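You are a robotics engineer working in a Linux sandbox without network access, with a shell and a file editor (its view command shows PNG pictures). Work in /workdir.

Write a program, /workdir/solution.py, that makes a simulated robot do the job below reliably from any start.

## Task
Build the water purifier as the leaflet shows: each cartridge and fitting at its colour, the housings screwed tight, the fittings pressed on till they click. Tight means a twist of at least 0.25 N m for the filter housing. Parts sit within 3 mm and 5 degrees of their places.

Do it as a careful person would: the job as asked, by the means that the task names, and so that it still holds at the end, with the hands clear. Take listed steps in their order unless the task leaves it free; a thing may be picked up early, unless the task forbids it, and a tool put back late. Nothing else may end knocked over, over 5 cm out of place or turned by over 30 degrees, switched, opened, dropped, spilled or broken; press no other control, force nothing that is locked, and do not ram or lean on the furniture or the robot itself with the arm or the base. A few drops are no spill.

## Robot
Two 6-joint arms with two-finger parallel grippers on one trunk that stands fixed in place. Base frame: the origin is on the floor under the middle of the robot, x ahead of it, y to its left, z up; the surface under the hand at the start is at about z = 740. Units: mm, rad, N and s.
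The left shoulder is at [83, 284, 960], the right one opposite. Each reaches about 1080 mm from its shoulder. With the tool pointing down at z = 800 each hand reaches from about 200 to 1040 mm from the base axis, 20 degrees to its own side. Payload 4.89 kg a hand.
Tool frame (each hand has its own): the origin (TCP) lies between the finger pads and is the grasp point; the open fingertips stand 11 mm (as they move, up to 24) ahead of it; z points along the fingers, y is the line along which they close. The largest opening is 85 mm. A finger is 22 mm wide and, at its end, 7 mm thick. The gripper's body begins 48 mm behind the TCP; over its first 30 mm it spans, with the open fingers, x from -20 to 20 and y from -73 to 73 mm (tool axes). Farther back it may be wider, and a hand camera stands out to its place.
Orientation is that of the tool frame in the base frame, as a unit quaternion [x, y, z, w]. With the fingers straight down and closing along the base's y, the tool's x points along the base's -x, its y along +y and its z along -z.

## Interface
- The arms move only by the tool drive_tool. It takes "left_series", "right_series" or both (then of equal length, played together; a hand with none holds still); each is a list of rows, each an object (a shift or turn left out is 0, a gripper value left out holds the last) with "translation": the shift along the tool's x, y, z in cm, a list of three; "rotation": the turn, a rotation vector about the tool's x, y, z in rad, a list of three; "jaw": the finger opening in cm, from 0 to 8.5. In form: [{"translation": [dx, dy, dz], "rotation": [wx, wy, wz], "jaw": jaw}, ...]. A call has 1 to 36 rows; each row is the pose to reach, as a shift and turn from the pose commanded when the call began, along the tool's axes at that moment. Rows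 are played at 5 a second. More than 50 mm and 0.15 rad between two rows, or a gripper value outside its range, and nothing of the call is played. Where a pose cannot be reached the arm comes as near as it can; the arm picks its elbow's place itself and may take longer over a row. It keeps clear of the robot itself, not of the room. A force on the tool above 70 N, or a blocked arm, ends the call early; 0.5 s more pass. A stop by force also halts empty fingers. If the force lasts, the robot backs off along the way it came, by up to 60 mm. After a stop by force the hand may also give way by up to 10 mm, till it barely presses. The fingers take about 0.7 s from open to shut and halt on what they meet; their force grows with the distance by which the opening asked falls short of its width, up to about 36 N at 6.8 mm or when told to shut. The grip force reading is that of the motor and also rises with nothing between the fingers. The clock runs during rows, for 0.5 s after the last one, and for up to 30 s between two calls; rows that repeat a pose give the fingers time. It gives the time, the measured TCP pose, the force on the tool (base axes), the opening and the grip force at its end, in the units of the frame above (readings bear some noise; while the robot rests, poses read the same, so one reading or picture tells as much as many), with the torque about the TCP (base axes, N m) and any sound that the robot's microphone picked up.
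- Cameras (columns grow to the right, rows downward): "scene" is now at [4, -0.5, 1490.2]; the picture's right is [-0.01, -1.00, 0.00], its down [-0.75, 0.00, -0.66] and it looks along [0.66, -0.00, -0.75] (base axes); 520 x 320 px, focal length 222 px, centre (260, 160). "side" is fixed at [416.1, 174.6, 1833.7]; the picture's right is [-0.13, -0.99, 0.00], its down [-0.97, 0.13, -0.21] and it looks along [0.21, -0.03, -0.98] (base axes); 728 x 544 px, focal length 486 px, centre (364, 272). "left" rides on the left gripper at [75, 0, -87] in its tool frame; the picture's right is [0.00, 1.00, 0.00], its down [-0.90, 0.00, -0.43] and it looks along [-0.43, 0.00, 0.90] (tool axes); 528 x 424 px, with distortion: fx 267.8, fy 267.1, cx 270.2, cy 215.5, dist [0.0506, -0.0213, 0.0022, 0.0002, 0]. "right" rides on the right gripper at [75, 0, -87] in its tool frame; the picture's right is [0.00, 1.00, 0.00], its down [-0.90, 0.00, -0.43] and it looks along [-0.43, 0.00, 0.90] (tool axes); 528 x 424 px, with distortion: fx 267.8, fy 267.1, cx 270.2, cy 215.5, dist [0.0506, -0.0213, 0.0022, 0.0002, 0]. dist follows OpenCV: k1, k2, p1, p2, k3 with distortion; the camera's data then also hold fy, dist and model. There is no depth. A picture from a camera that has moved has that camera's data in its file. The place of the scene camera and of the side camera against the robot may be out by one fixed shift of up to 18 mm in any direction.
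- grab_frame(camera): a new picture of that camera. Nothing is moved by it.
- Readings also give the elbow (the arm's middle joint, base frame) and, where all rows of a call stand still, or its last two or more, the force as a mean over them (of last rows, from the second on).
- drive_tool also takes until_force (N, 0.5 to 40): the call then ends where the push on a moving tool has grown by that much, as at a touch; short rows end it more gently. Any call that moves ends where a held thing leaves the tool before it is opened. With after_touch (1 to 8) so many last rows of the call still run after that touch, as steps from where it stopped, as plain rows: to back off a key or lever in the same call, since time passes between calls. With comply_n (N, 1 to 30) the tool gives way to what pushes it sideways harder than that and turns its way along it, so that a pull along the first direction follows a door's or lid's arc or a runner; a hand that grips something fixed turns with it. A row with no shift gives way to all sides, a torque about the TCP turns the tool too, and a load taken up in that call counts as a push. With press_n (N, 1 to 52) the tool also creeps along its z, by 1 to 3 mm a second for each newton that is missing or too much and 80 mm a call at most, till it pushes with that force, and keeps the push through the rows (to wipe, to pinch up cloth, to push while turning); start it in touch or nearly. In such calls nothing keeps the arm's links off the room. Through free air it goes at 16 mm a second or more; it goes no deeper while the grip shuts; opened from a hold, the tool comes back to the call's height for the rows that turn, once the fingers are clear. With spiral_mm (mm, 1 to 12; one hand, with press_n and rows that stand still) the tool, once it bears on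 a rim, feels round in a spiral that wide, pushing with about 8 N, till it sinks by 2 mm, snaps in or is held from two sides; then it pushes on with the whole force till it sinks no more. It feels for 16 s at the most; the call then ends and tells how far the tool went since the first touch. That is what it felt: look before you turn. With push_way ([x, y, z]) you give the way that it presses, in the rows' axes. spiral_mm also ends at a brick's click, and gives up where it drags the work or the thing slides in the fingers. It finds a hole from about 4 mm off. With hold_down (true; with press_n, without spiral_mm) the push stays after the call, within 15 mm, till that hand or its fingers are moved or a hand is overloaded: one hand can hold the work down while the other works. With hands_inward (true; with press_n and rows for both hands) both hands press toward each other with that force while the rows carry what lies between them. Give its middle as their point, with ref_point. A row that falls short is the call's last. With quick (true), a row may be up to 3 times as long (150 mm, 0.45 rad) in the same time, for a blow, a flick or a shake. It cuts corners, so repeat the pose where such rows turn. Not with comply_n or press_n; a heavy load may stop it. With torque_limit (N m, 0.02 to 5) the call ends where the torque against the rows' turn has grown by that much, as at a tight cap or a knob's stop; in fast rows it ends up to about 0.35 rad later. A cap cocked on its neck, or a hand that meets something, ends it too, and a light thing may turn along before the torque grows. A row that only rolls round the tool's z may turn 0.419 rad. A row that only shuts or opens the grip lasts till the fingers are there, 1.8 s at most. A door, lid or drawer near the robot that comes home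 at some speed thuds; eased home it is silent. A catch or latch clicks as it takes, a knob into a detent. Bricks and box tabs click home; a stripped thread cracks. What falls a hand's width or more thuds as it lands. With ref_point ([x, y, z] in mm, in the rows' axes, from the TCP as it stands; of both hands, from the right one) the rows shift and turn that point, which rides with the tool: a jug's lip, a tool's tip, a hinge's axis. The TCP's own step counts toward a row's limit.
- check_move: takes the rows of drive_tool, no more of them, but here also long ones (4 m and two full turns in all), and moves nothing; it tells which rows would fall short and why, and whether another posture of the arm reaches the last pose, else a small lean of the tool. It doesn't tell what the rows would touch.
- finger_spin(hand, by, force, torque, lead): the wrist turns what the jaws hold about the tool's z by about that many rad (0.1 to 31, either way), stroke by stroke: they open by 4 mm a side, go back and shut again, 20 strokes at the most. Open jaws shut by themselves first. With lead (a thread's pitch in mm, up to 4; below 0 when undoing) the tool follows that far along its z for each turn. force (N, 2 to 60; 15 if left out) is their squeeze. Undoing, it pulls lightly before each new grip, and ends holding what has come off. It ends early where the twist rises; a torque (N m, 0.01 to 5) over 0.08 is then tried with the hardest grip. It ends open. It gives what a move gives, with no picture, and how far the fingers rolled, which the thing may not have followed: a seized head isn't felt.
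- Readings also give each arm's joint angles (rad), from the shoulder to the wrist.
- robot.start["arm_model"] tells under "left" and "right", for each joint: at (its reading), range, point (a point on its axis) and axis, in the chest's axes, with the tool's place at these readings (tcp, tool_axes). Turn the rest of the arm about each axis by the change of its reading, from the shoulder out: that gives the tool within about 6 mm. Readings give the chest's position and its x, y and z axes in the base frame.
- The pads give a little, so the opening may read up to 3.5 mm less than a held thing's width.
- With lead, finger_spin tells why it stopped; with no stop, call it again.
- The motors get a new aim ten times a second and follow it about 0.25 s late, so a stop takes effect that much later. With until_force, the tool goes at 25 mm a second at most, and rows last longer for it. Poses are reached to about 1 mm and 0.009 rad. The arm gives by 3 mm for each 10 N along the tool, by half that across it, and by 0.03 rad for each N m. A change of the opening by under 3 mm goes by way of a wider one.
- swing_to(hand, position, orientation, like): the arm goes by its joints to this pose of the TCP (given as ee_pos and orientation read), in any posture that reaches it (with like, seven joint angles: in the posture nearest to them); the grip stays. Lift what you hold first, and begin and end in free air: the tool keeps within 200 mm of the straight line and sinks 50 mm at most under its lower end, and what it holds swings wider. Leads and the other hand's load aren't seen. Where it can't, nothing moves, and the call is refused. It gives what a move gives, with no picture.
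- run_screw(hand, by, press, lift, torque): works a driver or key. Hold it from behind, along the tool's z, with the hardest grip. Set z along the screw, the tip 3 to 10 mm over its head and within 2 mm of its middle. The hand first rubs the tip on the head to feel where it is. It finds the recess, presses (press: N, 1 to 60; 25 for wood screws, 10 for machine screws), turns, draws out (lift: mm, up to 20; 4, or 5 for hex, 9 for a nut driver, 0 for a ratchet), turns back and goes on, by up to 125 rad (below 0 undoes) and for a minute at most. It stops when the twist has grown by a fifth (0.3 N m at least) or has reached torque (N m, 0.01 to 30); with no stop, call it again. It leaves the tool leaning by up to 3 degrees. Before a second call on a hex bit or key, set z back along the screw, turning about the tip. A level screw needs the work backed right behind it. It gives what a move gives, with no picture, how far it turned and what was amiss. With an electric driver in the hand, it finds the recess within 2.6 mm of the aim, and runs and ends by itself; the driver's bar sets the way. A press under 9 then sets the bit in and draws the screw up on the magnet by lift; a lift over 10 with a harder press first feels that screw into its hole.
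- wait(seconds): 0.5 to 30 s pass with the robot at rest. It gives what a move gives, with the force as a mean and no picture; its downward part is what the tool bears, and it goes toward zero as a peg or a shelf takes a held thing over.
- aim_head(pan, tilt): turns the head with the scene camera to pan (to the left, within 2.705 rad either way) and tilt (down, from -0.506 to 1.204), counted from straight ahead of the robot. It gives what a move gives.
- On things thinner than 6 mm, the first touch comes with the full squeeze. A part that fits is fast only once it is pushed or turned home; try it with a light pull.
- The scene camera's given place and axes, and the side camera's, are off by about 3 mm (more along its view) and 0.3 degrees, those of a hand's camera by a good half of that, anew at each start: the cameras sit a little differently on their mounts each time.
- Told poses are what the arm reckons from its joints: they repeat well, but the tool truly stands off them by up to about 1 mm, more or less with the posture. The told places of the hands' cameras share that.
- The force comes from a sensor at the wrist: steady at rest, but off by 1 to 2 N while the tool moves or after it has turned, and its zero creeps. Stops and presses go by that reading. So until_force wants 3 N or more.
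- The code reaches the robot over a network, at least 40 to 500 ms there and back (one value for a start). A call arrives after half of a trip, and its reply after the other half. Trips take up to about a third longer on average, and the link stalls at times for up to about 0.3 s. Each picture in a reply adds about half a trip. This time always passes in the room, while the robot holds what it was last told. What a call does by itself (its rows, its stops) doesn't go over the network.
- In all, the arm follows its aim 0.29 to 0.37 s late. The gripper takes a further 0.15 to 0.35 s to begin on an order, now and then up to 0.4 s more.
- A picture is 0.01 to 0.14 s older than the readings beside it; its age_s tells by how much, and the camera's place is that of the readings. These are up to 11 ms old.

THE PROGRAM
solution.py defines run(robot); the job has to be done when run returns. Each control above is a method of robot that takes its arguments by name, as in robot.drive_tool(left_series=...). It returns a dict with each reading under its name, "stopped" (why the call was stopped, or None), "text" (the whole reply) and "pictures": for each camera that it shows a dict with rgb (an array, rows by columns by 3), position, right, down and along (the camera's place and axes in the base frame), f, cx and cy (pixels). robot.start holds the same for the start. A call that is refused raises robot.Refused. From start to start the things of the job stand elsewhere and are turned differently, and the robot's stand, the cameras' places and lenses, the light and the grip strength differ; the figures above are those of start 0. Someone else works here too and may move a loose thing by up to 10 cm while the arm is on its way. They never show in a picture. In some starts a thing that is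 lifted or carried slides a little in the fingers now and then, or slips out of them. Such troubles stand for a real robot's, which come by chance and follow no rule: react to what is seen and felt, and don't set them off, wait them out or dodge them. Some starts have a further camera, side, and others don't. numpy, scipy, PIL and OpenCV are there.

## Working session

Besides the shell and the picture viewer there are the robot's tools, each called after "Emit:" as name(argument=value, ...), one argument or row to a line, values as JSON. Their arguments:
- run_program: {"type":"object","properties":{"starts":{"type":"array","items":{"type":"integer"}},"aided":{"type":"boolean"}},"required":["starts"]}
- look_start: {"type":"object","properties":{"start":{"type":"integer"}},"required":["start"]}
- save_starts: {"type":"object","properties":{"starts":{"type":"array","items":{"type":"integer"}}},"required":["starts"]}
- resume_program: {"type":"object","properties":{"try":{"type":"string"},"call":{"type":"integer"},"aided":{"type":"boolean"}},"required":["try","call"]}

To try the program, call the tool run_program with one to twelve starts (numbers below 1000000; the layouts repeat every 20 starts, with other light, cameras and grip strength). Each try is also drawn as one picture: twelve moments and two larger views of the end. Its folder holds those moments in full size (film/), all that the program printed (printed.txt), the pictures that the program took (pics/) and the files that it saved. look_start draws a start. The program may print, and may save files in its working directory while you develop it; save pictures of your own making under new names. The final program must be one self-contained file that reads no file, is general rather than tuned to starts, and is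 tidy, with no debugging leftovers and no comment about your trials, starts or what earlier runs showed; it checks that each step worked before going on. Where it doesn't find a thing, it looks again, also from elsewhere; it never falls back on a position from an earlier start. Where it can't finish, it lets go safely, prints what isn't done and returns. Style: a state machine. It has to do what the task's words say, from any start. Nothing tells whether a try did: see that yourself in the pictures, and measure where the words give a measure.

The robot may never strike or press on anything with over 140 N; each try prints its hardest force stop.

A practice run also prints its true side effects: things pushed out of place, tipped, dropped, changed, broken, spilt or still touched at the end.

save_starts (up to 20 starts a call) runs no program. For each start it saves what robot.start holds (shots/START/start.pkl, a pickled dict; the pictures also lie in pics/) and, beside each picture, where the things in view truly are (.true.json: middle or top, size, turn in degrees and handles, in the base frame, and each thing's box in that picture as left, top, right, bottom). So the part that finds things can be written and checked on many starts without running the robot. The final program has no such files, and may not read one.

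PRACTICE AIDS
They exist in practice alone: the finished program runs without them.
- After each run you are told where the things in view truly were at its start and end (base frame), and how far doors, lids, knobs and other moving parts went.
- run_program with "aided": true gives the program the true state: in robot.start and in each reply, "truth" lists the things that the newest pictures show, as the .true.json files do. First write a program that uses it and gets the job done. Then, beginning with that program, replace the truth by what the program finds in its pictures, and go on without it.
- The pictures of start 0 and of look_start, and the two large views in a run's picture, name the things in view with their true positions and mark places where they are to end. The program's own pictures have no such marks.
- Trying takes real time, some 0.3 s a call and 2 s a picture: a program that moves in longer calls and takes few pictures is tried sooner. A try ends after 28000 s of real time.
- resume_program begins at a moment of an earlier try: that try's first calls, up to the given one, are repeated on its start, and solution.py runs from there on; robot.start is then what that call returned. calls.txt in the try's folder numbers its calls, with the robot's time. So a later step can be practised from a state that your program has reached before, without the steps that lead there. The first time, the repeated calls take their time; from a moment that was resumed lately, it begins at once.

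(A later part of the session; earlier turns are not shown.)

```bash
cd /workdir; ls; wc -l src/*.py dev/*.py; cat mk.sh
```

```text
dev
mk.sh
pics
runs
shots
solution.py
src
start0
    81 src/00_head.py
   166 src/10_shapes.py
    45 src/12_colours.py
   215 src/15_parts.py
    42 src/20_grip.py
    85 src/22_arm.py
   201 src/30_view.py
   324 src/35_find.py
   124 src/40_hand.py
   245 src/50_plan.py
   460 src/70_job.py
    22 dev/data.py
    14 dev/e1.py
     4 dev/ed.py
    44 dev/fitbase.py
    28 dev/fitbase2.py
    22 dev/fitfinger.py
    51 dev/fitparts.py
    13 dev/geo.py
   109 dev/harness.py
    32 dev/lib.py
    15 dev/lost.py
    77 dev/mock.py
    22 dev/models0.py
    34 dev/p1.py
    30 dev/pic.py
    15 dev/qs.py
    20 dev/rec.py
     1 dev/slips.py
    19 dev/story.py
    20 dev/surveys.py
    13 dev/t1.py
    29 dev/t2.py
    25 dev/t3.py
     7 dev/t4.py
    11 dev/t5.py
    28 dev/t6.py
    12 dev/t7.py
    11 dev/t8.py
    15 dev/t9.py
    21 dev/top.py
    10 dev/tr.py
    12 dev/truth.py
    24 dev/x1.py
    33 dev/x2.py
    41 dev/x3.py
    17 dev/x3a.py
     9 dev/x3b.py
    24 dev/x3c.py
    15 dev/x4.py
    18 dev/x5.py
    25 dev/x6.py
    50 dev/xlib.py
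    50 dev/xlib2.py
  3080 total
#!/bin/bash
# mk.sh [final] | mk.sh dev RESUME ONLY
cd /workdir
cat src/[0-9]*.py > solution.py
if [ "$1" != final ]; then echo -e "\nRESUME = ${2:-None}\nONLY = ${3:-None}" >> solution.py; cat dev/harness.py >> solution.py; [ -n "$4" ] && cat $4 >> solution.py; fi
python -m pyflakes solution.py 2>/dev/null | head; wc -l solution.py
```

```bash
cd /workdir; cat src/00_head.py src/10_shapes.py src/12_colours.py src/15_parts.py
```

```text
"""Builds the water purifier: rings, cartridges, bungs, housings, then the four fittings.

Every part is found in the hand cameras by its colour and measured by fitting its outline.
Grasps are chosen against a model of the arm and of all that stands on the table.  A state
machine (class Job) takes one part after another through find, grasp, carry, mount and verify.
Units are mm, rad, N and s; a pose is a 4 x 4 matrix in the base frame.
"""
import copy
import enum
import functools
import itertools
from dataclasses import dataclass, replace

import cv2
import numpy as np
from scipy.spatial.transform import Rotation

# ------------------------------------------------------------------ geometry

X, Y, Z = np.eye(3)
deg, inverse = np.radians, np.linalg.inv


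def unit(v):
    v = np.asarray(v, float)
    return v / np.maximum(np.linalg.norm(v, axis=-1, keepdims=True), 1e-9)


def shift(*v):
    pose = np.eye(4)
    pose[:3, 3] = np.hstack(v)
    return pose


def turn(rotvec):
    pose = np.eye(4)
    pose[:3, :3] = cv2.Rodrigues(np.asarray(rotvec, float))[0]
    return pose


def apply(pose, points):
    return np.asarray(points, float) @ pose[:3, :3].T + pose[:3, 3]


def placed(pose, position):
    out = pose.copy()
    out[:3, 3] = position
    return out


def apart(a, b):
    return np.linalg.norm(a[:3, 3] - b[:3, 3])


def rotvec_of(pose):
    return Rotation.from_matrix(pose[:3, :3]).as_rotvec()


def turned_apart(a, b):
    return np.linalg.norm(rotvec_of(inverse(a) @ b))


def heading(v):
    return np.arctan2(v[1], v[0])


def angle_between(a, b):
    return np.arccos(np.clip(unit(a) @ unit(b), -1, 1))


def circle(count):
    a = np.arange(count) * 2 * np.pi / count
    return np.stack([np.cos(a), np.sin(a), 0 * a], 1)


def spaced(a, b, step):
    """Evenly spread points between a and b, the ends left out."""
    a, b = np.asarray(a, float), np.asarray(b, float)
    count = max(1, int(np.linalg.norm(b - a) / step))
    return a + np.multiply.outer((np.arange(count) + 0.5) / count, b - a)


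# ------------------------------------------------------------------ shapes
# A shape gives its distance from points, the convex pieces that it covers in a picture, and the
# edges that an eye sees.  An edge row holds a point, its tangent, the way out of the shape and a
# tint: the mix of red, green and blue that is larger inside than outside (all zero: any change).

ANY = (0, 0, 0)
LIGHT = (0.33, 0.34, 0.33)
DARK = (-0.2, -0.6, -0.2)
ORANGE = (1, 0, -1)
RED = (1, -1, 0)
GREEN = (-0.4, 1.6, -1.2)
BLUE = (-0.3, -1.2, 1.5)
YELLOW = (0.9, 0.5, -1.4)
CREAM = (1.6, 0.2, -1.8)
TEAL = (-1.6, 1, 0.4)


def edge_rows(points, tangents, outward, tint):
    return np.hstack(np.broadcast_arrays(points, tangents, outward, np.asarray(tint, float)))


def outside_distance(excess):
    return np.linalg.norm(np.maximum(excess, 0), axis=-1) + np.minimum(excess.max(-1), 0)


class Turned:
    """A solid of revolution; its profile of (radius, height) runs up the outside."""

    def __init__(self, profile, tint, frame=np.eye(4), hollow=False):
        self.profile, self.tint, self.frame = np.array(profile, float), tint, frame
        self.radius = self.profile[:, 0].max()
        self.bore = self.profile[:, 0].min() if hollow else -self.radius
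        self.low, self.high = self.profile[:, 1].min(), self.profile[:, 1].max()
        first, last = (profile[-1], profile[0]) if hollow else ((0, self.low), (0, self.high))
        runs = unit(np.diff([first, *profile, last], axis=0))
        self.normals = np.stack([runs[:, 1], -runs[:, 0]], 1)
        self.pieces = [apply(frame, np.vstack([r * circle(20) + z * Z for r, z in profile]))]

    def distance(self, points):
        p = apply(inverse(self.frame), points)
        across = abs(np.hypot(p[..., 0], p[..., 1]) - (self.radius + self.bore) / 2)
        along = abs(p[..., 2] - (self.low + self.high) / 2)
        return outside_distance(np.stack([across - (self.radius - self.bore) / 2,
                                          along - (self.high - self.low) / 2], -1))

    def edges(self, eye):
        eye = apply(inverse(self.frame), eye)
        rows = []
        for i, (r, z) in enumerate(self.profile):
            out = circle(int(np.clip(4 * r, 24, 72)))
            points = r * out + z * Z
            below, above = (n[0] * out + n[1] * Z for n in self.normals[i:i + 2])
            rim = (below * (eye - points)).sum(1) * (above * (eye - points)).sum(1) < 0
            rows.append(edge_rows(points, np.cross(Z, out), below + above, self.tint)[rim])
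        for (r, z0), (r1, z1) in zip(self.profile, self.profile[1:]):
            if r == r1 and z1 - z0 > 4 and np.hypot(*eye[:2]) > r:
                for side in (-1, 1):
                    a = heading(eye) + side * np.arccos(r / np.hypot(*eye[:2]))
                    out = np.array([np.cos(a), np.sin(a), 0])
                    line = spaced(r * out + z0 * Z, r * out + z1 * Z, max(2, (z1 - z0) / 20))
                    rows.append(edge_rows(line, Z, out, self.tint))
        return moved_edges(self.frame, np.vstack(rows))


class Tube:
    """A bent pipe along a line of closely spaced points."""
    tint = ANY

    def __init__(self, line, radius):
        self.line, self.radius = line, radius
        self.tangents = unit(np.gradient(line, axis=0))
        ball = radius * unit([p for p in itertools.product((-1, 0, 1), repeat=3) if any(p)])
        self.pieces = [np.vstack([a + ball, b + ball]) for a, b in zip(line[::3], line[3::3])]

    def distance(self, points):
        squares = (points ** 2).sum(-1)[..., None] - 2 * points @ self.line.T + (self.line ** 2).sum(1)
        return np.sqrt(np.maximum(squares.min(-1), 0)) - self.radius

    def edges(self, eye):
        out = unit(np.cross(self.tangents, eye - self.line))
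        return np.vstack([edge_rows(self.line + s * self.radius * out, self.tangents, s * out, ANY)
                          for s in (-1, 1)])


class Block:
    tint = None

    def __init__(self, low, high, frame=np.eye(4)):
        self.frame = frame @ shift(np.add(low, high) / 2)
        self.half = np.subtract(high, low) / 2
        self.pieces = [apply(frame, list(itertools.product(*zip(low, high))))]

    def distance(self, points):
        return outside_distance(abs(apply(inverse(self.frame), points)) - self.half)


class Mark:
    """Edges that are drawn on a surface, seen from the side that the surface faces."""

    def __init__(self, rows, facing):
        self.rows, self.facing = rows, facing

    def edges(self, eye):
        return self.rows[(unit(eye - self.rows[:, :3]) * self.facing).sum(1) > 0.1]


class Brink(Mark):
    """The edges of a top, where the wall below them is out of sight and cannot be taken for them."""

    def edges(self, eye):
        return self.rows[(unit(eye - self.rows[:, :3]) * self.rows[:, 6:9]).sum(1) < 0.02]


def disc_mark(centre, radius, tint, facing=Z):
    out = circle(int(np.clip(4 * radius, 24, 60)))
    return Mark(edge_rows(centre + radius * out, np.cross(Z, out), out, tint), facing)


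def band_mark(radius, height, outward, tint):
    out = circle(72)
    return Mark(edge_rows(radius * out + height * Z, np.cross(Z, out), outward, tint), out)


def oblong_mark(frame, half_x, half_y, tint, step):
    rows = []
    for out, along, reach, length in ((X, Y, half_x, half_y), (Y, X, half_y, half_x)):
        for s in (-1, 1):
            end = (length - step / 2) * along
            rows.append(edge_rows(s * reach * out + spaced(-end, end, step), along, s * out, tint))
    return Mark(moved_edges(frame, np.vstack(rows)), frame[:3, 2])


def moved_edges(pose, rows):
    rot = pose[:3, :3].T
    return np.hstack([apply(pose, rows[:, :3]), rows[:, 3:6] @ rot, rows[:, 6:9] @ rot, rows[:, 9:]])


class Body:
    """A rigid thing made of solids and marks; its origin is in the middle of its foot."""

    def __init__(self, solids, marks=()):
        self.solids, self.marks = list(solids), list(marks)
        self.tinted = [solid for solid in solids if solid.tint is not None]
        self.pieces = [piece for solid in solids for piece in solid.pieces]
        self.points = np.vstack(self.pieces)
        self.middle = (self.points.min(0) + self.points.max(0)) / 2
        self.half = self.points.max(0) - self.middle
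        self.extent = np.linalg.norm(self.points - self.middle, axis=1).max()
        self.height = self.points[:, 2].max()

    def distance(self, points):
        return np.min([solid.distance(points) for solid in self.solids], axis=0)

    def edges(self, eye):
        """The edges that the body itself neither hides nor backs with the same colour."""
        groups = [shape.edges(eye) for shape in self.tinted + self.marks]
        rows = np.vstack(groups)
        outline = np.arange(len(rows)) < sum(map(len, groups[:len(self.tinted)]))
        steps = np.geomspace(1.5, 1.5 * self.extent, 14)[:, None, None] * unit(eye - rows[:, :3])
        seen = self.distance(rows[:, :3] + steps).min(0) > -1.1
        for solid in self.tinted:
            backed = solid.distance(rows[:, :3] - steps).min(0) < -1.6
            seen &= ~(outline & backed & (rows[:, 9:] == solid.tint).all(1))
        return rows[seen]



# ------------------------------------------------------------------ colours
# A colour tells for each pixel of a view, from 0 to 1, how much the pixel looks like it.

def ramp(value, zero, one):
    return np.clip((value - zero) / (one - zero), 0, 1)


def hue_colour(hue, spread, pale, full):
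    """Hue and spread are in degrees; pale and full are the saturations that give 0 and 1."""
    def colour(view):
        off = abs((view.hue - hue + 180) % 360 - 180)
        return ramp(off, spread + 8, spread) * ramp(view.saturation, pale, full)
    return colour


def black(view):
    return ramp(view.light, 0.7, 0.45) * ramp(view.saturation, 0.24, 0.12)


def relief(view):
    """By what share each pixel's red, green and blue exceed those of its surroundings."""
    around = cv2.medianBlur(np.clip(view.rgb * 128, 0, 255).astype(np.uint8), 45) / np.float32(128)
    return (view.rgb - around) / around.mean(-1, keepdims=True).clip(0.3)


def bright(view):
    return ramp(relief(view).min(-1), 0.1, 0.3)


def chrome(view):
    """Thin mirroring metal has no colour of its own, but differs from what lies around it."""
    return ramp(contrast(relief(view), np.zeros(3, np.float32)), 0.06, 0.2)


orange = hue_colour(-50, 12, 0.15, 0.4)
red = hue_colour(-6, 14, 0.12, 0.3)
gold = hue_colour(-85, 18, 0.08, 0.25)
cream = hue_colour(-78, 16, 0.05, 0.1)
green = hue_colour(-148, 10, 0.12, 0.3)
teal = hue_colour(-173, 12, 0.06, 0.12)
blue = hue_colour(132, 20, 0.15, 0.35)
pale_blue = hue_colour(138, 24, 0.05, 0.11)
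brown = hue_colour(-52, 20, 0.1, 0.18)


# ------------------------------------------------------------------ the kit

DECK = 32.0
BOSS_TOP = DECK + 12
BOSS_X = (-84.5, 0.0, 84.5)
BOSS_Y = 30.2
PEG_X = (-98.7, -34.25, 34.25, 98.7)
PEG_Y = -40.2
TABLE_HALF_WIDTH = 700.0
TRAY_HALF = np.array([158.0, 142.0])
TRAY_FLOOR = 4.0
TRAY_RIM = 14.0
RAIL_TOP = 12.7
CARD = turn(deg(30) * Y)
PRESENT = 0.35


@dataclass(frozen=True)
class Grip:
    """Where the fingers may take a part: round a point, with their tips `beyond` mm past it.
    The less sure a grip is, the higher is its cost."""
    point: tuple
    width: float
    beyond: float
    headings: tuple = tuple(range(0, 360, 15))
    cost: float = 0.0


@dataclass(eq=False)
class Kind:
    """A sort of thing.  Its spots (colour, points, weight) are what a search looks for.  Each of its
    rests, standing first, tells which way of it then points up (tilt from z and heading, in degrees).
    A true fit of it has at least the quality `sure`.  A round thing's outline shows no heading;
    a keyed part is mounted at the base's heading; `sweep` bounds the headings that are searched."""
    name: str
    body: Body
    spots: list
    rests: tuple = ((0, 0),)
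    grips: tuple = ()
    sure: float = PRESENT
    round: bool = True
    keyed: bool = False
    sweep: float = 180

    def resting(self):
        for tilt, way in self.rests:
            pose = turn(-deg(tilt) * Y) @ turn(-deg(way) * Z)
            middle = apply(pose, self.body.middle) * (tilt > 20)
            yield shift(-middle[:2], -apply(pose, self.body.points)[:, 2].min()) @ pose

    @property
    def small(self):
        return self.body.extent < 30


def tilted(*tilts):
    return tuple((tilt, 0) for tilt in tilts)


def hoops(radius, *heights, count=6):
    return np.vstack([radius * circle(count) + height * Z for height in heights])


def table_kind():
    """The origin is in the middle of the top's front edge; the floor shows before it and on its right."""
    def border(out):
        corner = np.array([-out, -TABLE_HALF_WIDTH - out, 0])
        return np.vstack([spaced(corner, corner + 1100 * Y, 70), spaced(corner, corner + 400 * X, 40)])

    outline = oblong_mark(shift(1000, 0, 0), 1000, TABLE_HALF_WIDTH, (-1, 0, 1.3), 15)
    near = (outline.rows[:, 0] < 400) & (outline.rows[:, 1] < 400)
    top = Block((0, -TABLE_HALF_WIDTH, -30), (900, TABLE_HALF_WIDTH, 0))
    spots = [(brown, border(8), 1), (brown, border(-8), -1)]
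    return Kind("table", Body([top], [Mark(outline.rows[near], Z)]), spots, round=False, sweep=15)


def base_kind():
    on_white = (-0.7, 0, -0.3)
    solids = [Block((-127, -67, 0), (127, 67, DECK - 1))]
    for x, tint in zip(BOSS_X, ((0, 0.3, -1), DARK, on_white)):
        at = shift(x, BOSS_Y, 0)
        solids.append(Turned([(23, DECK), (23, BOSS_TOP)], None, at))
        solids.append(Turned([(5.7, BOSS_TOP), (5.7, DECK + 26), (4.7, DECK + 27)], tint, at))
    solids += [Turned([(5, DECK), (5, DECK + 14)], None, shift(x, PEG_Y, 0)) for x in PEG_X]
    tints = ((-0.8, -0.3, 0.3), (0, -0.2, -0.8), (0, -0.5, -0.5), DARK)
    marks = [disc_mark(np.array([x, PEG_Y, DECK]), 13, tint) for x, tint in zip(PEG_X, tints)]
    marks += [oblong_mark(shift(x, -9, DECK), 18, 4.3, tint, 2) for x, tint in zip(BOSS_X[1:], (DARK, on_white))]
    marks.append(Brink(oblong_mark(shift(0, 0, DECK - 1.1), 127.7, 67.7, LIGHT, 5).rows, Z))
    spots = [(colour, hoops(9, DECK, count=4) + (x, PEG_Y, 0), 0.25) for x, colour in zip(PEG_X, (blue, gold, red))]
    spots.append((green, spaced((70, -9, DECK), (100, -9, DECK), 10), 0.25))
    return Kind("base", Body(solids, marks), spots, round=False)


def leaflet_kind():
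    solids = [Block((-2, -212, 0), (8, 212, 306), CARD), Block((0, -212, 0), (190, 212, 8))]
    outline = oblong_mark(CARD @ shift(0, 0, 155.5) @ turn(-np.pi / 2 * Y), 148.5, 210, ANY, 8)
    icons = ((orange, [(77, 180)]), (red, [(-166, 180), (-148, 44), (-147, 138)]), (blue, [(76, 95), (-93, 44)]),
             (pale_blue, [(-100, 72), (-134, 72), (-168, 72)]))
    spots = [(colour, apply(CARD, [(0, *place) for place in places]), 0.25) for colour, places in icons]
    return Kind("leaflet", Body(solids, [outline]), spots, round=False, sweep=45)


def tray_kind():
    (a, b), solids = TRAY_HALF, []
    for side in (np.eye(4), turn(np.pi * Z)):
        solids += [Block((a - 5, -b, 0), (a, b, TRAY_RIM), side), Block((-a, b - 5, 0), (a, b, TRAY_RIM), side)]
    inner, outer = (oblong_mark(shift(0, 0, TRAY_RIM), a + d, b + d, ANY, 55).rows[:, :3] for d in (-8, 10))
    outline = oblong_mark(shift(0, 0, TRAY_RIM - 1), a, b, TEAL, 8)
    return Kind("tray", Body(solids, [outline]), [(teal, inner, 1), (teal, outer, -1)], round=False, sweep=90)


def ring_kind():
    body = Body([Turned([(24.7, 0), (28.7, 0), (29.75, 1.8), (28.7, 3.6), (24.7, 3.6), (23.7, 1.8)], DARK, hollow=True)])
    spots = [(black, hoops(26.7, 2, count=16), 1.3), (black, hoops(13, 2), -0.7), (black, hoops(38, 2), -0.6)]
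    return Kind("sealing ring", body, spots, grips=(Grip((0, 0, 1.8), 59, 3.3),), sure=0.5)


def cartridge_kind(name, tint, colour):
    body = Body([Turned([(19.65, 0), (19.65, 90.6)], tint)], [disc_mark(90.6 * Z, 6.5, DARK)])
    spots = [(colour, hoops(16, 6, 32, 58, 86), 1), (colour, hoops(32, 102), -0.5)]
    return Kind(f"{name} cartridge", body, spots, tilted(0, 90), (Grip((0, 0, 74), 39, 13),), sure=0.55)


def bung_kind():
    body = Body([Turned([(4.5, 0), (5.4, 1), (5.4, 10.3)], ORANGE),
                 Turned([(11.75, 10.3), (11.75, 19.9), (11.3, 20.4)], ORANGE)])
    spots = [(orange, np.vstack([hoops(9, 12, 19), hoops(3, 2, count=3)]), 1), (orange, hoops(22, 18), -0.8)]
    grips = tuple(Grip((0, 0, z), 23.5, 3.5, cost=cost) for z, cost in ((15.5, 0), (17.7, 1.2), (10.8, 1.2)))
    return Kind("top bung", body, spots, tilted(0, 56, 90, 180), grips, sure=0.77)


def housing_kind():
    bands = [band_mark(28.9, 14, Z, BLUE), band_mark(28.9, 95.5, -Z, BLUE), band_mark(28.9, 112.4, Z, BLUE)]
    body = Body([Turned([(28.9, 0), (28.9, 112.9), (26.6, 115.2)], BLUE)], bands)
    spots = [(pale_blue, hoops(25, 5, 40, 75, 110), 1), (pale_blue, hoops(42, 128), -0.5)]
    return Kind("filter housing", body, spots, tilted(0, 90), (Grip((0, 0, 101), 58, 14),))


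def knob_kind():
    body = Body([Turned([(9, 0), (9, 13.5)], RED), Turned([(13.6, 13.5), (13.6, 25.5), (11.5, 27.6)], RED)],
                [disc_mark(0 * Z, 5.5, DARK, -Z)])
    spots = [(red, np.vstack([hoops(11, 15, 26), hoops(6, 2, count=4)]), 1)]
    return Kind("tap knob", body, spots, tilted(0, 71, 90, 180), (Grip((0, 0, 17), 27.5, 4),))


def gauge_kind():
    body = Body([Turned([(8.7, 0), (8.7, 16.8)], YELLOW), Turned([(17.15, 16.8), (17.15, 29.7)], YELLOW)],
                [disc_mark(29.7 * Z, 15.05, (-0.3, 0, 1)), disc_mark(0 * Z, 5.5, DARK, -Z)])
    spots = [(gold, np.vstack([hoops(15.5, 18, 27, count=8), hoops(6, 2, count=4)]), 1),
             (bright, hoops(9, 30), 0.4), (gold, hoops(30, 27), -0.6), (bright, hoops(26, 30), -0.4)]
    return Kind("pressure gauge", body, spots, tilted(0, 64, 90, 180), (Grip((0, 0, 19.5), 34, 4),), keyed=True)


def elbow_kind():
    nozzle = shift(0, 0, 23.9) @ turn(-np.pi / 2 * Y)
    body = Body([Turned([(9.25, 0), (9.25, 30.3), (6.75, 32.8)], BLUE),
                 Turned([(6.83, 0), (6.83, 20.1)], BLUE, nozzle), Turned([(5.5, 20.1), (5.5, 23.2)], None, nozzle)])
    spots = [(blue, np.vstack([hoops(6, 3, 28, count=4), apply(nozzle, hoops(3, 17, count=4))]), 1)]
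    grips = (Grip((-7, 0, 19), 32.4, 4, (90, 270)), Grip((0, 0, 19), 18.5, 4, (0, 180)))
    rests = (*tilted(0, 50, 180), (90, 81), (90, -81))
    return Kind("inlet elbow", body, spots, rests, grips, round=False, keyed=True)


def spout_kind():
    """The spout stands only on its peg in a tray, and leans there; by one grip its bend hides its foot."""
    a = np.linspace(0, np.pi, 34)
    arc = np.stack([0 * a, 30 * np.cos(a) - 30, 97.2 + 30 * np.sin(a)], 1)
    line = np.vstack([spaced(37.4 * Z, arc[0], 3), arc, spaced(arc[-1], arc[-1] - 12 * Z, 3)])
    body = Body([Turned([(9.5, 0), (9.5, 33.4), (5.5, 37.4)], ANY), Tube(line, 3.9)])
    beside = np.vstack([line[19::8] + side * X for side in (-14, 14)])
    spots = [(chrome, np.vstack([line[::3], 10 * Z, 25 * Z]), 1), (chrome, beside, -0.8)]
    grips = (Grip((0, -7, 104), 7.9, 18, (270,)), Grip((0, -7, 104), 7.9, 18, (90,), cost=2),
             Grip((0, 0, 25), 19, 3, (0, 90, 180, 270)))
    return Kind("spout", body, spots, ((4, 90), (90, 5), (90, 175)), grips, round=False, keyed=True)


TABLE, BASE, LEAFLET, TRAY = table_kind(), base_kind(), leaflet_kind(), tray_kind()
RING, BUNG, HOUSING = ring_kind(), bung_kind(), housing_kind()
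CARTRIDGES = (cartridge_kind("sediment", CREAM, cream), cartridge_kind("carbon", DARK, black),
              cartridge_kind("membrane", GREEN, green))
ELBOW, GAUGE, KNOB, SPOUT = FITTINGS = elbow_kind(), gauge_kind(), knob_kind(), spout_kind()
KIT = {HOUSING: 3, **dict.fromkeys(CARTRIDGES, 1), KNOB: 1, BUNG: 3, GAUGE: 1, ELBOW: 1, RING: 3, SPOUT: 1}


@dataclass(eq=False)
class Thing:
    kind: Kind
    pose: np.ndarray
    mounted: bool = False

    @property
    def middle(self):
        return apply(self.pose, self.kind.body.middle)

    @property
    def top(self):
        return (self.kind.body.points @ self.pose[2, :3]).max() + self.pose[2, 3]

    @property
    def upright(self):
        return self.pose[2, 2] > 0.95

    def pieces(self):
        return [apply(self.pose, piece) for piece in self.kind.body.pieces]

    def distance(self, points, limit):
        """The distance of points from the thing, as far as it is under the limit."""
        body, local = self.kind.body, apply(inverse(self.pose), points)
        near = (abs(local - body.middle) < body.half + np.expand_dims(limit, -1)).all(-1)
        distances = np.zeros(near.shape) + limit
        if near.any():
            distances[near] = np.minimum(distances[near], body.distance(local[near]))
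        return distances
```

```bash
cd /workdir; cat src/30_view.py
```

```text
# ------------------------------------------------------------------ pictures and fitting

def straightened(picture):
    """A picture's pixels without the lens's distortion, the mask of those that exist, and its lens."""
    lens = np.array([[picture["f"], 0, picture["cx"]], [0, picture.get("fy", picture["f"]), picture["cy"]], [0, 0, 1]])
    rgb = picture["rgb"].astype(np.float32)
    maps = cv2.initUndistortRectifyMap(lens, np.array(picture.get("dist", np.zeros(5))), None, lens,
                                       rgb.shape[1::-1], cv2.CV_32FC1)
    exists = cv2.remap(np.ones(rgb.shape[:2], np.uint8), *maps, cv2.INTER_NEAREST)
    return cv2.remap(rgb, *maps, cv2.INTER_CUBIC, borderMode=cv2.BORDER_REPLICATE), exists, lens


def grown(mask, by):
    return cv2.dilate(mask, np.ones((2 * by + 1, 2 * by + 1), np.uint8), borderValue=1)


class View:
    """A hand camera's picture.  Once balanced, its colours are such that the table is about (1, 1, 1)."""

    def __init__(self, picture, tool, opening, mount):
        rgb, exists, self.lens = straightened(picture)
        self.rgb = cv2.GaussianBlur(rgb, (0, 0), 0.7)
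        self.tool = tool
        self.remount(mount)
        fingers = self.cover([apply(tool, piece) for piece in finger_pieces(opening)])
        self.free = 1 - grown(fingers | (1 - exists), 3)
        self.hue = self.saturation = self.light = None

    def remount(self, mount):
        pose = self.tool @ mount
        self.eye, self.matrix = pose[:3, 3], self.lens @ inverse(pose)[:3]

    def taken_from(self, tool):
        """The view as it would be from another pose, which holds true of what rides with the hand."""
        view = copy.copy(self)
        view.eye, view.matrix = apply(tool @ inverse(self.tool), self.eye), self.matrix @ self.tool @ inverse(tool)
        view.tool = tool
        return view

    def balance(self, white):
        self.rgb /= white.astype(np.float32)
        logs = np.log(self.rgb.clip(0) + 0.04)
        reds, blues = logs[..., 0] - logs[..., 1], logs[..., 2] - logs[..., 1]
        self.hue, self.saturation = np.degrees(np.arctan2(blues, reds)), np.hypot(reds, blues)
        self.light = self.rgb.mean(-1)

    def project(self, points):
        q = apply(self.matrix, points)
        return q[..., :2] / np.maximum(q[..., 2:], 1)

    def sample(self, image, pixels):
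        flat = pixels.reshape(-1, 2).astype(np.float32)
        grid = np.resize(flat, (len(flat) // 1024 + 1, 1024, 2))
        values = cv2.remap(image, grid, None, cv2.INTER_LINEAR)
        return values.reshape(-1, *image.shape[2:])[:len(flat)].reshape(pixels.shape[:-1] + image.shape[2:])

    def shows(self, points):
        return self.sample(self.free, self.project(points)) > 0

    def cover(self, pieces):
        mask = np.zeros(self.rgb.shape[:2], np.uint8)
        for piece in pieces:
            corners = np.round(np.clip(self.project(piece), -3000, 3000) * 8).astype(np.int32)
            cv2.fillConvexPoly(mask, cv2.convexHull(corners), 1, shift=3)
        return mask

    def normals(self, rows):
        """The pixels of edge rows and their outward normals in the picture."""
        pixels = self.project(rows[:, :3])
        along = self.project(rows[:, :3] + 0.2 * rows[:, 3:6]) - pixels
        normals = unit(np.stack([along[:, 1], -along[:, 0]], 1))
        out = self.project(rows[:, :3] + 0.2 * rows[:, 6:9]) - pixels
        return pixels, normals * np.where((normals * out).sum(1) < 0, -1, 1)[:, None]


def table_white(views, table):
    """The commonest colour on the table top, which is the table's own grey."""
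    points = np.mgrid[500:1100:10, -650:650:10, table:table + 1].reshape(3, -1).T
    pixels = np.vstack([view.sample(view.rgb, view.project(points))[view.shows(points)] for view in views])
    chroma = np.log(pixels.clip(1))
    chroma -= chroma.mean(1, keepdims=True)
    mode = np.median(chroma, 0)
    for share in (50, 40, 30, 30):
        apart = np.linalg.norm(chroma - mode, axis=1)
        alike = apart <= np.percentile(apart, share)
        mode = np.median(chroma[alike], 0)
    return np.exp(mode) * np.median(pixels[alike])


@dataclass
class Match:
    """A body's edge points beside the edges that a view shows for them."""
    view: View
    points: np.ndarray
    normals: np.ndarray
    found: np.ndarray
    weights: np.ndarray

    def errors(self, pose):
        return ((self.view.project(apply(pose, self.points)) - self.found) * self.normals).sum(1)


def contrast(step, tints):
    """How well colour steps from inside to outside suit their tints."""
    grey = step.mean(-1, keepdims=True)
    untinted = np.sqrt(grey[..., 0] ** 2 + 2 * ((step - grey) ** 2).sum(-1))
    return np.where(tints.any(-1), (step * tints).sum(-1), untinted)


def hidden_by(things, points, eye):
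    sight = points + np.arange(2, 260, 6)[:, None, None] * unit(eye - points)
    hidden = np.zeros(len(points), bool)
    for thing in things:
        hidden |= thing.distance(sight, 2).min(0) < 1
    return hidden


def match_edges(view, body, pose, reach, others=(), masked=True):
    rows = body.edges(apply(inverse(pose), view.eye))
    if masked:
        points = apply(pose, rows[:, :3])
        rows = rows[view.shows(points) & ~hidden_by(others, points, view.eye)]
    pixels, normals = view.normals(moved_edges(pose, rows))
    offsets = np.arange(-reach - 1.5, reach + 1.6, 0.5)
    line = pixels[:, None] + offsets[:, None] * normals[:, None]
    aside = normals[:, None, ::-1] * (1, -1)
    colours = view.sample(view.rgb, np.array([line - aside, line, line + aside])).mean(0)
    response = contrast(colours[:, :-4] - colours[:, 4:], rows[:, None, 9:])
    offsets, middle = offsets[3:-3], response[:, 1:-1]
    peaks = np.where((middle >= response[:, :-2]) & (middle >= response[:, 2:]), middle, 0)
    best = (peaks / (1 + (offsets / reach) ** 2)).argmax(1)
    index = np.arange(len(rows))
    before, top, after = (response[index, best + k] for k in range(3))
    where = offsets[best] + np.clip(0.25 * (after - before) / np.maximum(2 * top - before - after, 1e-6), -0.5, 0.5)
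    weights = np.clip((peaks[index, best] - 0.025) / 0.06, 0, 1)
    return Match(view, rows[:, :3], normals, pixels + where[:, None] * normals, weights)


def robust_step(errors_of, weights, spread, stiffness, strayed):
    """One Gauss-Newton solution that discounts outliers and is held near zero by a stiffness."""
    count = len(stiffness)
    errors = errors_of(np.zeros(count))
    slopes = np.stack([(errors_of(1e-3 * e) - errors) / 1e-3 for e in np.eye(count)], 1)
    step = np.zeros(count)
    for _ in range(6):
        weighted = slopes.T * weights / (1 + ((errors + slopes @ step) / spread) ** 2)
        step = -np.linalg.solve(weighted @ slopes + np.diag(stiffness), weighted @ errors + stiffness * strayed)
    return step


def freedom(shifts=(), turns=()):
    """The ways in which a fit may move a body: a step of 1 is 1 mm or 1 degree."""
    return np.array([[*v, 0, 0, 0] for v in shifts] + [[0, 0, 0, *deg(v)] for v in turns])


def fit(body, pose, views, ways, reaches=(6, 4, 2.5, 2), others=()):
    """Moves a body onto its edges in the views; gives the pose and the share of edges found there."""
    pivot = apply(pose, body.middle)
    total = np.zeros(len(ways))

    def pose_at(amounts):
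        move = amounts @ ways
        return shift(pivot + move[:3]) @ turn(move[3:]) @ shift(-pivot) @ pose

    for reach in reaches:
        matches = [match_edges(view, body, pose_at(total), reach, others) for view in views]
        weights = np.concatenate([m.weights for m in matches])
        if len(weights) < 12:
            return pose, 0.0

        def errors_of(step):
            return np.concatenate([m.errors(pose_at(total + step)) for m in matches])

        total = total + robust_step(errors_of, weights, reach / 4, np.full(len(ways), 0.02), total)
    return pose_at(total), float(np.mean(weights * np.exp(-0.5 * errors_of(0) ** 2)))


def calibrate(views, base):
    """Finds how a camera sits on its hand from views of the base and of the fingertips."""
    def arrange(amounts):
        mount = shift(amounts[:3]) @ CAMERA_MOUNT @ turn(deg(amounts[3:6]))
        for view in views:
            view.remount(mount)
        return mount, shift(amounts[6:9]) @ base @ turn(deg(amounts[9]) * Z)

    total = np.zeros(10)
    stiffness = np.array([0.3] * 3 + [30] * 3 + [0.001, 0.001, 10, 0.001])
    for reach in (9, 6, 4, 2, 2):
        pose = arrange(total)[1]
        on_base = [match_edges(view, BASE.body, pose, reach) for view in views]
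        on_pads = [match_edges(view, PADS, view.tool, reach, masked=False) for view in views]
        weights = np.concatenate([m.weights for m in on_base + on_pads])

        def errors_of(step):
            pose = arrange(total + step)[1]
            return np.concatenate([m.errors(pose) for m in on_base] + [m.errors(m.view.tool) for m in on_pads])

        total = total + robust_step(errors_of, weights, reach / 4, stiffness, total)
    return *arrange(total), float(np.mean(weights * np.exp(-0.5 * errors_of(0) ** 2)))
```

```bash
cd /workdir; cat src/35_find.py
```

```text
# ------------------------------------------------------------------ finding things

WORK_AREA = ((260, -850), (1150, 850))


class Search:
    """Lays views over each other, level by level, on a grid over a stretch of the table."""

    def __init__(self, views, low, high, cell, known=()):
        self.views, self.low, self.cell = views, np.array(low, float), cell
        self.size = tuple(np.ceil((np.array(high) - low) / cell).astype(int))
        self.points = np.dstack([*(self.low[:, None, None] + cell * np.indices(self.size)), np.zeros(self.size)])
        self.open = [view.free.astype(np.float32) for view in views]
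        self.colours, self.levels = {}, {}
        for thing in known:
            self.leave_out(thing)

    def leave_out(self, thing):
        for view, unexplained in zip(self.views, self.open):
            unexplained[grown(view.cover(thing.pieces()), 2) > 0] = 0
        self.levels.clear()

    def level(self, colour, z):
        """For each cell at height z, how much the views agree that it has the colour."""
        z = 3 * round(z / 3)
        if colour not in self.colours:
            self.colours[colour] = [colour(view).astype(np.float32) for view in self.views]
        if (colour, z) not in self.levels:
            cells = np.array([[0, self.cell, self.low[0]], [self.cell, 0, self.low[1]], [0, 0, z], [0, 0, 1]])
            sums = sum(cv2.warpPerspective(cv2.merge([likeness * unexplained, unexplained]), view.matrix @ cells,
                                           self.size[::-1], flags=cv2.INTER_LINEAR | cv2.WARP_INVERSE_MAP)
                       for view, likeness, unexplained in zip(self.views, self.colours[colour], self.open))
            self.levels[colour, z] = sums[..., 0] / (sums[..., 1] + 0.3)
        return self.levels[colour, z]

    def scores(self, kind, pose):
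        """How well the kind's spots suit the views when the pose is shifted to each cell."""
        total = np.zeros(self.size, np.float32)
        for colour, points, weight in kind.spots:
            for point in apply(pose, points):
                steps = np.round(point[:2] / self.cell).astype(int)
                here, there = ([slice(max(0, k), max(0, n + min(0, k))) for k, n in zip(way * steps, self.size)]
                               for way in (-1, 1))
                total[tuple(here)] += np.float32(weight / len(points)) * self.level(colour, point[2])[tuple(there)]
        return total

    def guesses(self, kind, rest, count, allowed=True):
        """The best allowed cells and headings for a thing that rests in this way, with their scores."""
        spread = max(np.linalg.norm(apply(rest, points)[:, :2], axis=1).max() for _, points, _ in kind.spots)
        step = min(30, 100 * self.cell / spread) if has_heading(kind, rest) else 360
        poses = [turn(deg(angle) * Z) @ rest for angle in np.arange(-kind.sweep, kind.sweep, step)]
        best, which = np.full(self.size, -1, np.float32), np.zeros(self.size, int)
        for k, pose in enumerate(poses):
            scores = self.scores(kind, pose)
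            which[scores > best] = k
            best = np.maximum(best, scores)
        best *= allowed
        for _ in range(count):
            cell = np.unravel_index(best.argmax(), self.size)
            yield best[cell], shift(self.points[cell]) @ poses[which[cell]]
            cv2.circle(best, (int(cell[1]), int(cell[0])), int(max(spread, 20) / self.cell), -1, -1)


def has_heading(kind, pose):
    return not kind.round or bool(abs(pose[2, 2]) < 0.95)


def variants(kind, pose):
    """A guessed pose, and the turns of it that colour alone cannot tell from it."""
    step = 360
    if has_heading(kind, pose):
        step = 90 if kind.small else 180 if kind is HOUSING else 360
    middle = apply(pose, kind.body.middle)
    return [shift(middle) @ turn(deg(angle) * Z) @ shift(-middle) @ pose for angle in range(0, 360, step)]


def postures(kind, pose):
    """All the ways in which a part might rest where it seems to have this pose."""
    middle, floor = apply(pose, kind.body.middle), apply(pose, kind.body.points)[:, 2].min()
    return [shift(middle[:2], floor) @ turn(deg(angle) * Z) @ rest
            for rest in kind.resting() for angle in range(0, 360, 60 if has_heading(kind, rest) else 360)]


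def measure(kind, pose, views, others, reaches=(5, 3, 2)):
    """Fits a resting thing to the nearest views that show it."""
    if kind in KIT:
        views = [view for view in views if view.shows(apply(pose, kind.body.points[::7])).mean() > 0.4]
        views = sorted(views, key=lambda view: np.linalg.norm(view.eye - pose[:3, 3]))[:4]
    if not views:
        return pose, 0.0
    return fit(kind.body, pose, views, level_ways(kind, pose), reaches, others)


def level_ways(kind, pose):
    return freedom([X, Y], [Z] * has_heading(kind, pose))


def all_ways(kind, pose):
    return freedom([X, Y, Z], pose[:3, :3].T[:2 if kind.round else 3])


def refit(body, pose, views, likely, unlikely, others=()):
    """Fits a body close to where it is expected.  A wider fit counts only where it is clearly better."""
    best = fit(body, pose, views, likely, (4, 2.5, 2), others)
    for ways, margin in ((likely, 0.05), (unlikely, 0.15)):
        wider = fit(body, best[0], views, ways, (9, 6, 4, 2.5, 2), others) if len(ways) and best[1] < 1 - margin else best
        best = wider if wider[1] > best[1] + margin else best
    return best


def with_heading(kind, pose, views):
    """A standing gauge's heading shows only in its red needle, which rests at -135 degrees.
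    Where glare hides the needle, the heading stays as it was."""
    if kind is not GAUGE or pose[2, 2] < 0.95:
        return pose
    redness, dial = np.zeros(360), [hoops(radius, kind.body.height, count=360) for radius in range(3, 10)]
    for view in (view for view in views if view.shows(apply(pose, dial)).all()):
        centred = fit(kind.body, pose, [view], freedom([X, Y]), (3, 2))[0]
        redness += view.sample(view.rgb, view.project(apply(centred, dial))).mean(0) @ (1, -0.7, -0.3)
    redness = np.mean([np.roll(redness, k) for k in range(-6, 7)], axis=0)
    plain = redness.max() > np.roll(redness, -redness.argmax())[40:-40].max() + 0.04
    return pose @ turn(deg(redness.argmax() + 135) * Z) if plain else pose


class Assembly:
    """The base and all that is mounted on it, to be fitted as one body."""
    middle = BASE.body.middle

    def __init__(self, pose, things):
        self.things = [Thing(thing.kind, inverse(pose) @ thing.pose) for thing in things]

    def edges(self, eye):
        seen = []
        for thing in self.things:
            rows = moved_edges(thing.pose, thing.kind.body.edges(apply(inverse(thing.pose), eye)))
            seen.append(rows[~hidden_by([other for other in self.things[1:] if other is not thing], rows[:, :3], eye)])
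        return np.vstack(seen)


def sits_at(kind, pose, seat):
    """A housing may stand farther off, since the fingers will centre it on its thread."""
    offset, lean = (8, 8) if kind is HOUSING else (3, 5)
    return apart(pose, seat) < offset and angle_between(pose[:3, 2], seat[:3, 2]) < deg(lean)


class Scene:
    """What stands where on the table."""

    def __init__(self):
        self.level = 740.0
        self.table = None
        self.things = []

    def all(self, kind):
        return [thing for thing in self.things if thing.kind is kind]

    def loose(self, kind):
        return [thing for thing in self.all(kind) if not thing.mounted]

    def besides(self, *things):
        return [thing for thing in self.things if thing not in things]

    def margin(self, points):
        """How far points are inside the stretch of the table on which things stand."""
        local = apply(inverse(self.table), points)
        return np.minimum(local[..., 0], TABLE_HALF_WIDTH - 30 - abs(local[..., 1]))

    def from_wall(self, points):
        """A wall may stand just beyond the table's left end."""
        return TABLE_HALF_WIDTH + 30 - apply(inverse(self.table), points)[..., 1]

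    def on_tray(self, points, inside):
        return np.any([(abs(apply(inverse(tray.pose), points)[..., :2]) < TRAY_HALF - inside).all(-1)
                       for tray in self.all(TRAY)], axis=0)

    def on_deck(self, points):
        return (abs(apply(inverse(self.base.pose), points)[..., :2]) < BASE.body.half[:2]).all(-1)

    def floor(self, points):
        return self.level + np.maximum(TRAY_FLOOR * self.on_tray(points, 3), DECK * self.on_deck(points))

    def settled(self, kind, pose):
        """The pose, lowered or raised till the part rests on the table, on a tray or on the base."""
        floor = self.floor(apply(pose, kind.body.middle))
        return shift(0, 0, floor - apply(pose, kind.body.points)[:, 2].min()) @ pose

    def furniture(self, kind, search, others):
        """The pose of a large thing, or None."""
        fits = [measure(kind, pose, search.views, others, (8, 4, 2))
                for score, pose in search.guesses(kind, shift(0, 0, self.level), 2) if score > 0.3]
        pose, quality = max(fits, key=lambda entry: entry[1], default=(None, 0))
        return pose if quality > 0.3 else None

    def furnish(self, search):
        """Finds the table, the base, the leaflet and the trays; tells whether all were found."""
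        self.things.clear()
        self.table = self.furniture(TABLE, search, ())
        for kind in (BASE, LEAFLET, TRAY, TRAY):
            pose = self.furniture(kind, search, self.things)
            if pose is not None:
                self.things.append(Thing(kind, pose))
                search.leave_out(self.things[-1])
        return self.table is not None and len(self.things) == 4

    def stock(self, views):
        """Finds all loose parts afresh."""
        self.things = [thing for thing in self.things if thing.mounted or thing.kind not in KIT]
        search = Search(views, *WORK_AREA, 3, [thing for thing in self.things if thing.kind is not TRAY])
        for kind, count in KIT.items():
            for _ in range(count - len(self.all(kind))):
                self.discover(kind, search)

    def readings(self, kind, search, rests, allowed, raised=0.0):
        """The poses that a part may have by the search's views, each with its merit and its quality."""
        guesses = [(score, pose if raised else self.settled(kind, pose)) for rest in rests
                   for score, pose in search.guesses(kind, shift(0, 0, self.level + max(raised, 2)) @ rest,
                                                     8 if kind is SPOUT else 3, allowed)]
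        enough = 0.6 * max([0.4] + [score for score, _ in guesses])
        for score, pose in guesses:
            for start in variants(kind, pose) if score >= enough else ():
                fitted, quality = measure(kind, start, search.views, self.things)
                yield quality + 0.5 * score + 0.1 * (pose[2, 2] > 0.95), quality, fitted

    def enlist(self, kind, search, readings, enough=PRESENT):
        """Adds a part by the best of the readings, if that is good enough."""
        _, quality, pose = max(readings, key=lambda entry: entry[0], default=(0, 0, None))
        if quality < enough:
            return None
        self.things.append(Thing(kind, with_heading(kind, pose, search.views)))
        search.leave_out(self.things[-1])
        return self.things[-1]

    def discover(self, kind, search):
        """Looks for a part on the table and the trays.  Only there can a spout stand, or a ring lie on rails."""
        for tray in self.all(TRAY) if kind is SPOUT else ():
            search.leave_out(tray)
        standing, *tipped = kind.resting()
        on_table, on_tray = self.margin(search.points) > 0, self.on_tray(search.points, 25)
        found = list(self.readings(kind, search, [standing], on_tray if kind is SPOUT else on_table))
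        if kind is RING:
            found += self.readings(kind, search, [standing], on_tray, RAIL_TOP)
        if kind.small or all(quality < 0.5 for _, quality, _ in found):
            found += self.readings(kind, search, tipped, on_table)
        return self.enlist(kind, search, found)

    def confirm(self, thing, views):
        """Measures a loose part anew; tells whether it is still there in the last of the views."""
        kind, pose, others = thing.kind, thing.pose, self.besides(thing)
        if kind.small:
            pose, quality = measure(kind, pose, views, others)
            rivals = [measure(kind, other, views, others) for other in postures(kind, pose) if 0.2 < quality < 0.8]
            pose = max([(pose, quality + 0.1), *rivals], key=lambda entry: entry[1])[0]
        unlikely = all_ways(kind, pose) if len(views) > 1 else ()
        pose, quality = refit(kind.body, pose, views, level_ways(kind, pose), unlikely, others)
        there = min(quality, fit(kind.body, pose, views[-1:], level_ways(kind, pose), (2,), others)[1]) > PRESENT
        if there:
            thing.pose = with_heading(kind, max(pose, self.settled(kind, pose), key=lambda p: p[2, 3]), views)
        return there

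    def seek(self, kind, views, around, reach):
        known = [thing for thing in self.things if thing.kind is not TRAY]
        return self.discover(kind, Search(views, around[:2] - reach, around[:2] + reach, 3, known))

    def seek_on_deck(self, kind, views):
        """Looks for a part on the base, on a boss or on a cartridge."""
        around = self.base.middle[:2]
        known = [thing for thing in self.things if thing.kind in KIT and thing.kind not in CARTRIDGES]
        search = Search(views, around - 150, around + 150, 3, known)
        readings = [reading for height in (DECK, BOSS_TOP, BOSS_TOP + CARTRIDGES[0].body.height)
                    for reading in self.readings(kind, search, kind.resting(), self.on_deck(search.points), height)]
        return self.enlist(kind, search, readings, enough=0.6 if kind.small else 0.42)

    def in_plain_sight(self, thing, view, share):
        points = apply(thing.pose, thing.kind.body.points[::5])
        return (view.shows(points) & ~hidden_by(self.besides(thing), points, view.eye)).mean() > share

    def review(self, view, target):
        """Follows up the loose parts near the target that the view shows plainly."""
        for thing in self.besides(target):
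            near = thing.kind in KIT and not thing.mounted and apart(thing.pose, target.pose) < 220
            plain = near and self.in_plain_sight(thing, view, 0.85)
            if plain and measure(thing.kind, thing.pose, [view], self.besides(thing))[1] < 0.25:
                self.things.remove(thing)
                if not self.seek(thing.kind, [view], thing.middle, 130):
                    self.things.append(thing)

    @property
    def base(self):
        return self.all(BASE)[0]

    @property
    def built(self):
        return [self.base] + [thing for thing in self.things if thing.mounted]

    def move_base(self, pose):
        move = pose @ inverse(self.base.pose)
        for thing in self.built:
            thing.pose = move @ thing.pose

    def confirm_base(self, views):
        """Measures the base anew, with all that is mounted on it; tells whether it is still there."""
        pose = self.base.pose
        pose, quality = refit(Assembly(pose, self.built), pose, views, level_ways(BASE, pose), (), self.besides(*self.built))
        if quality > PRESENT:
            self.move_base(pose)
        return quality > PRESENT

    def seek_base(self, views):
        around = self.base.middle[:2]
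        pose = self.furniture(BASE, Search(views, around - 320, around + 320, 5), ())
        if pose is not None:
            self.move_base(pose)
        return pose is not None

    def confirm_seat(self, thing, seat, views):
        """Tells whether the views show the part at the seat, and if so takes its measured pose."""
        kind = thing.kind
        pose, quality = refit(kind.body, seat, views, level_ways(kind, seat), all_ways(kind, seat), self.besides(thing))
        sits = quality > kind.sure and sits_at(kind, pose, seat)
        if sits:
            thing.pose = pose
        return sits
```

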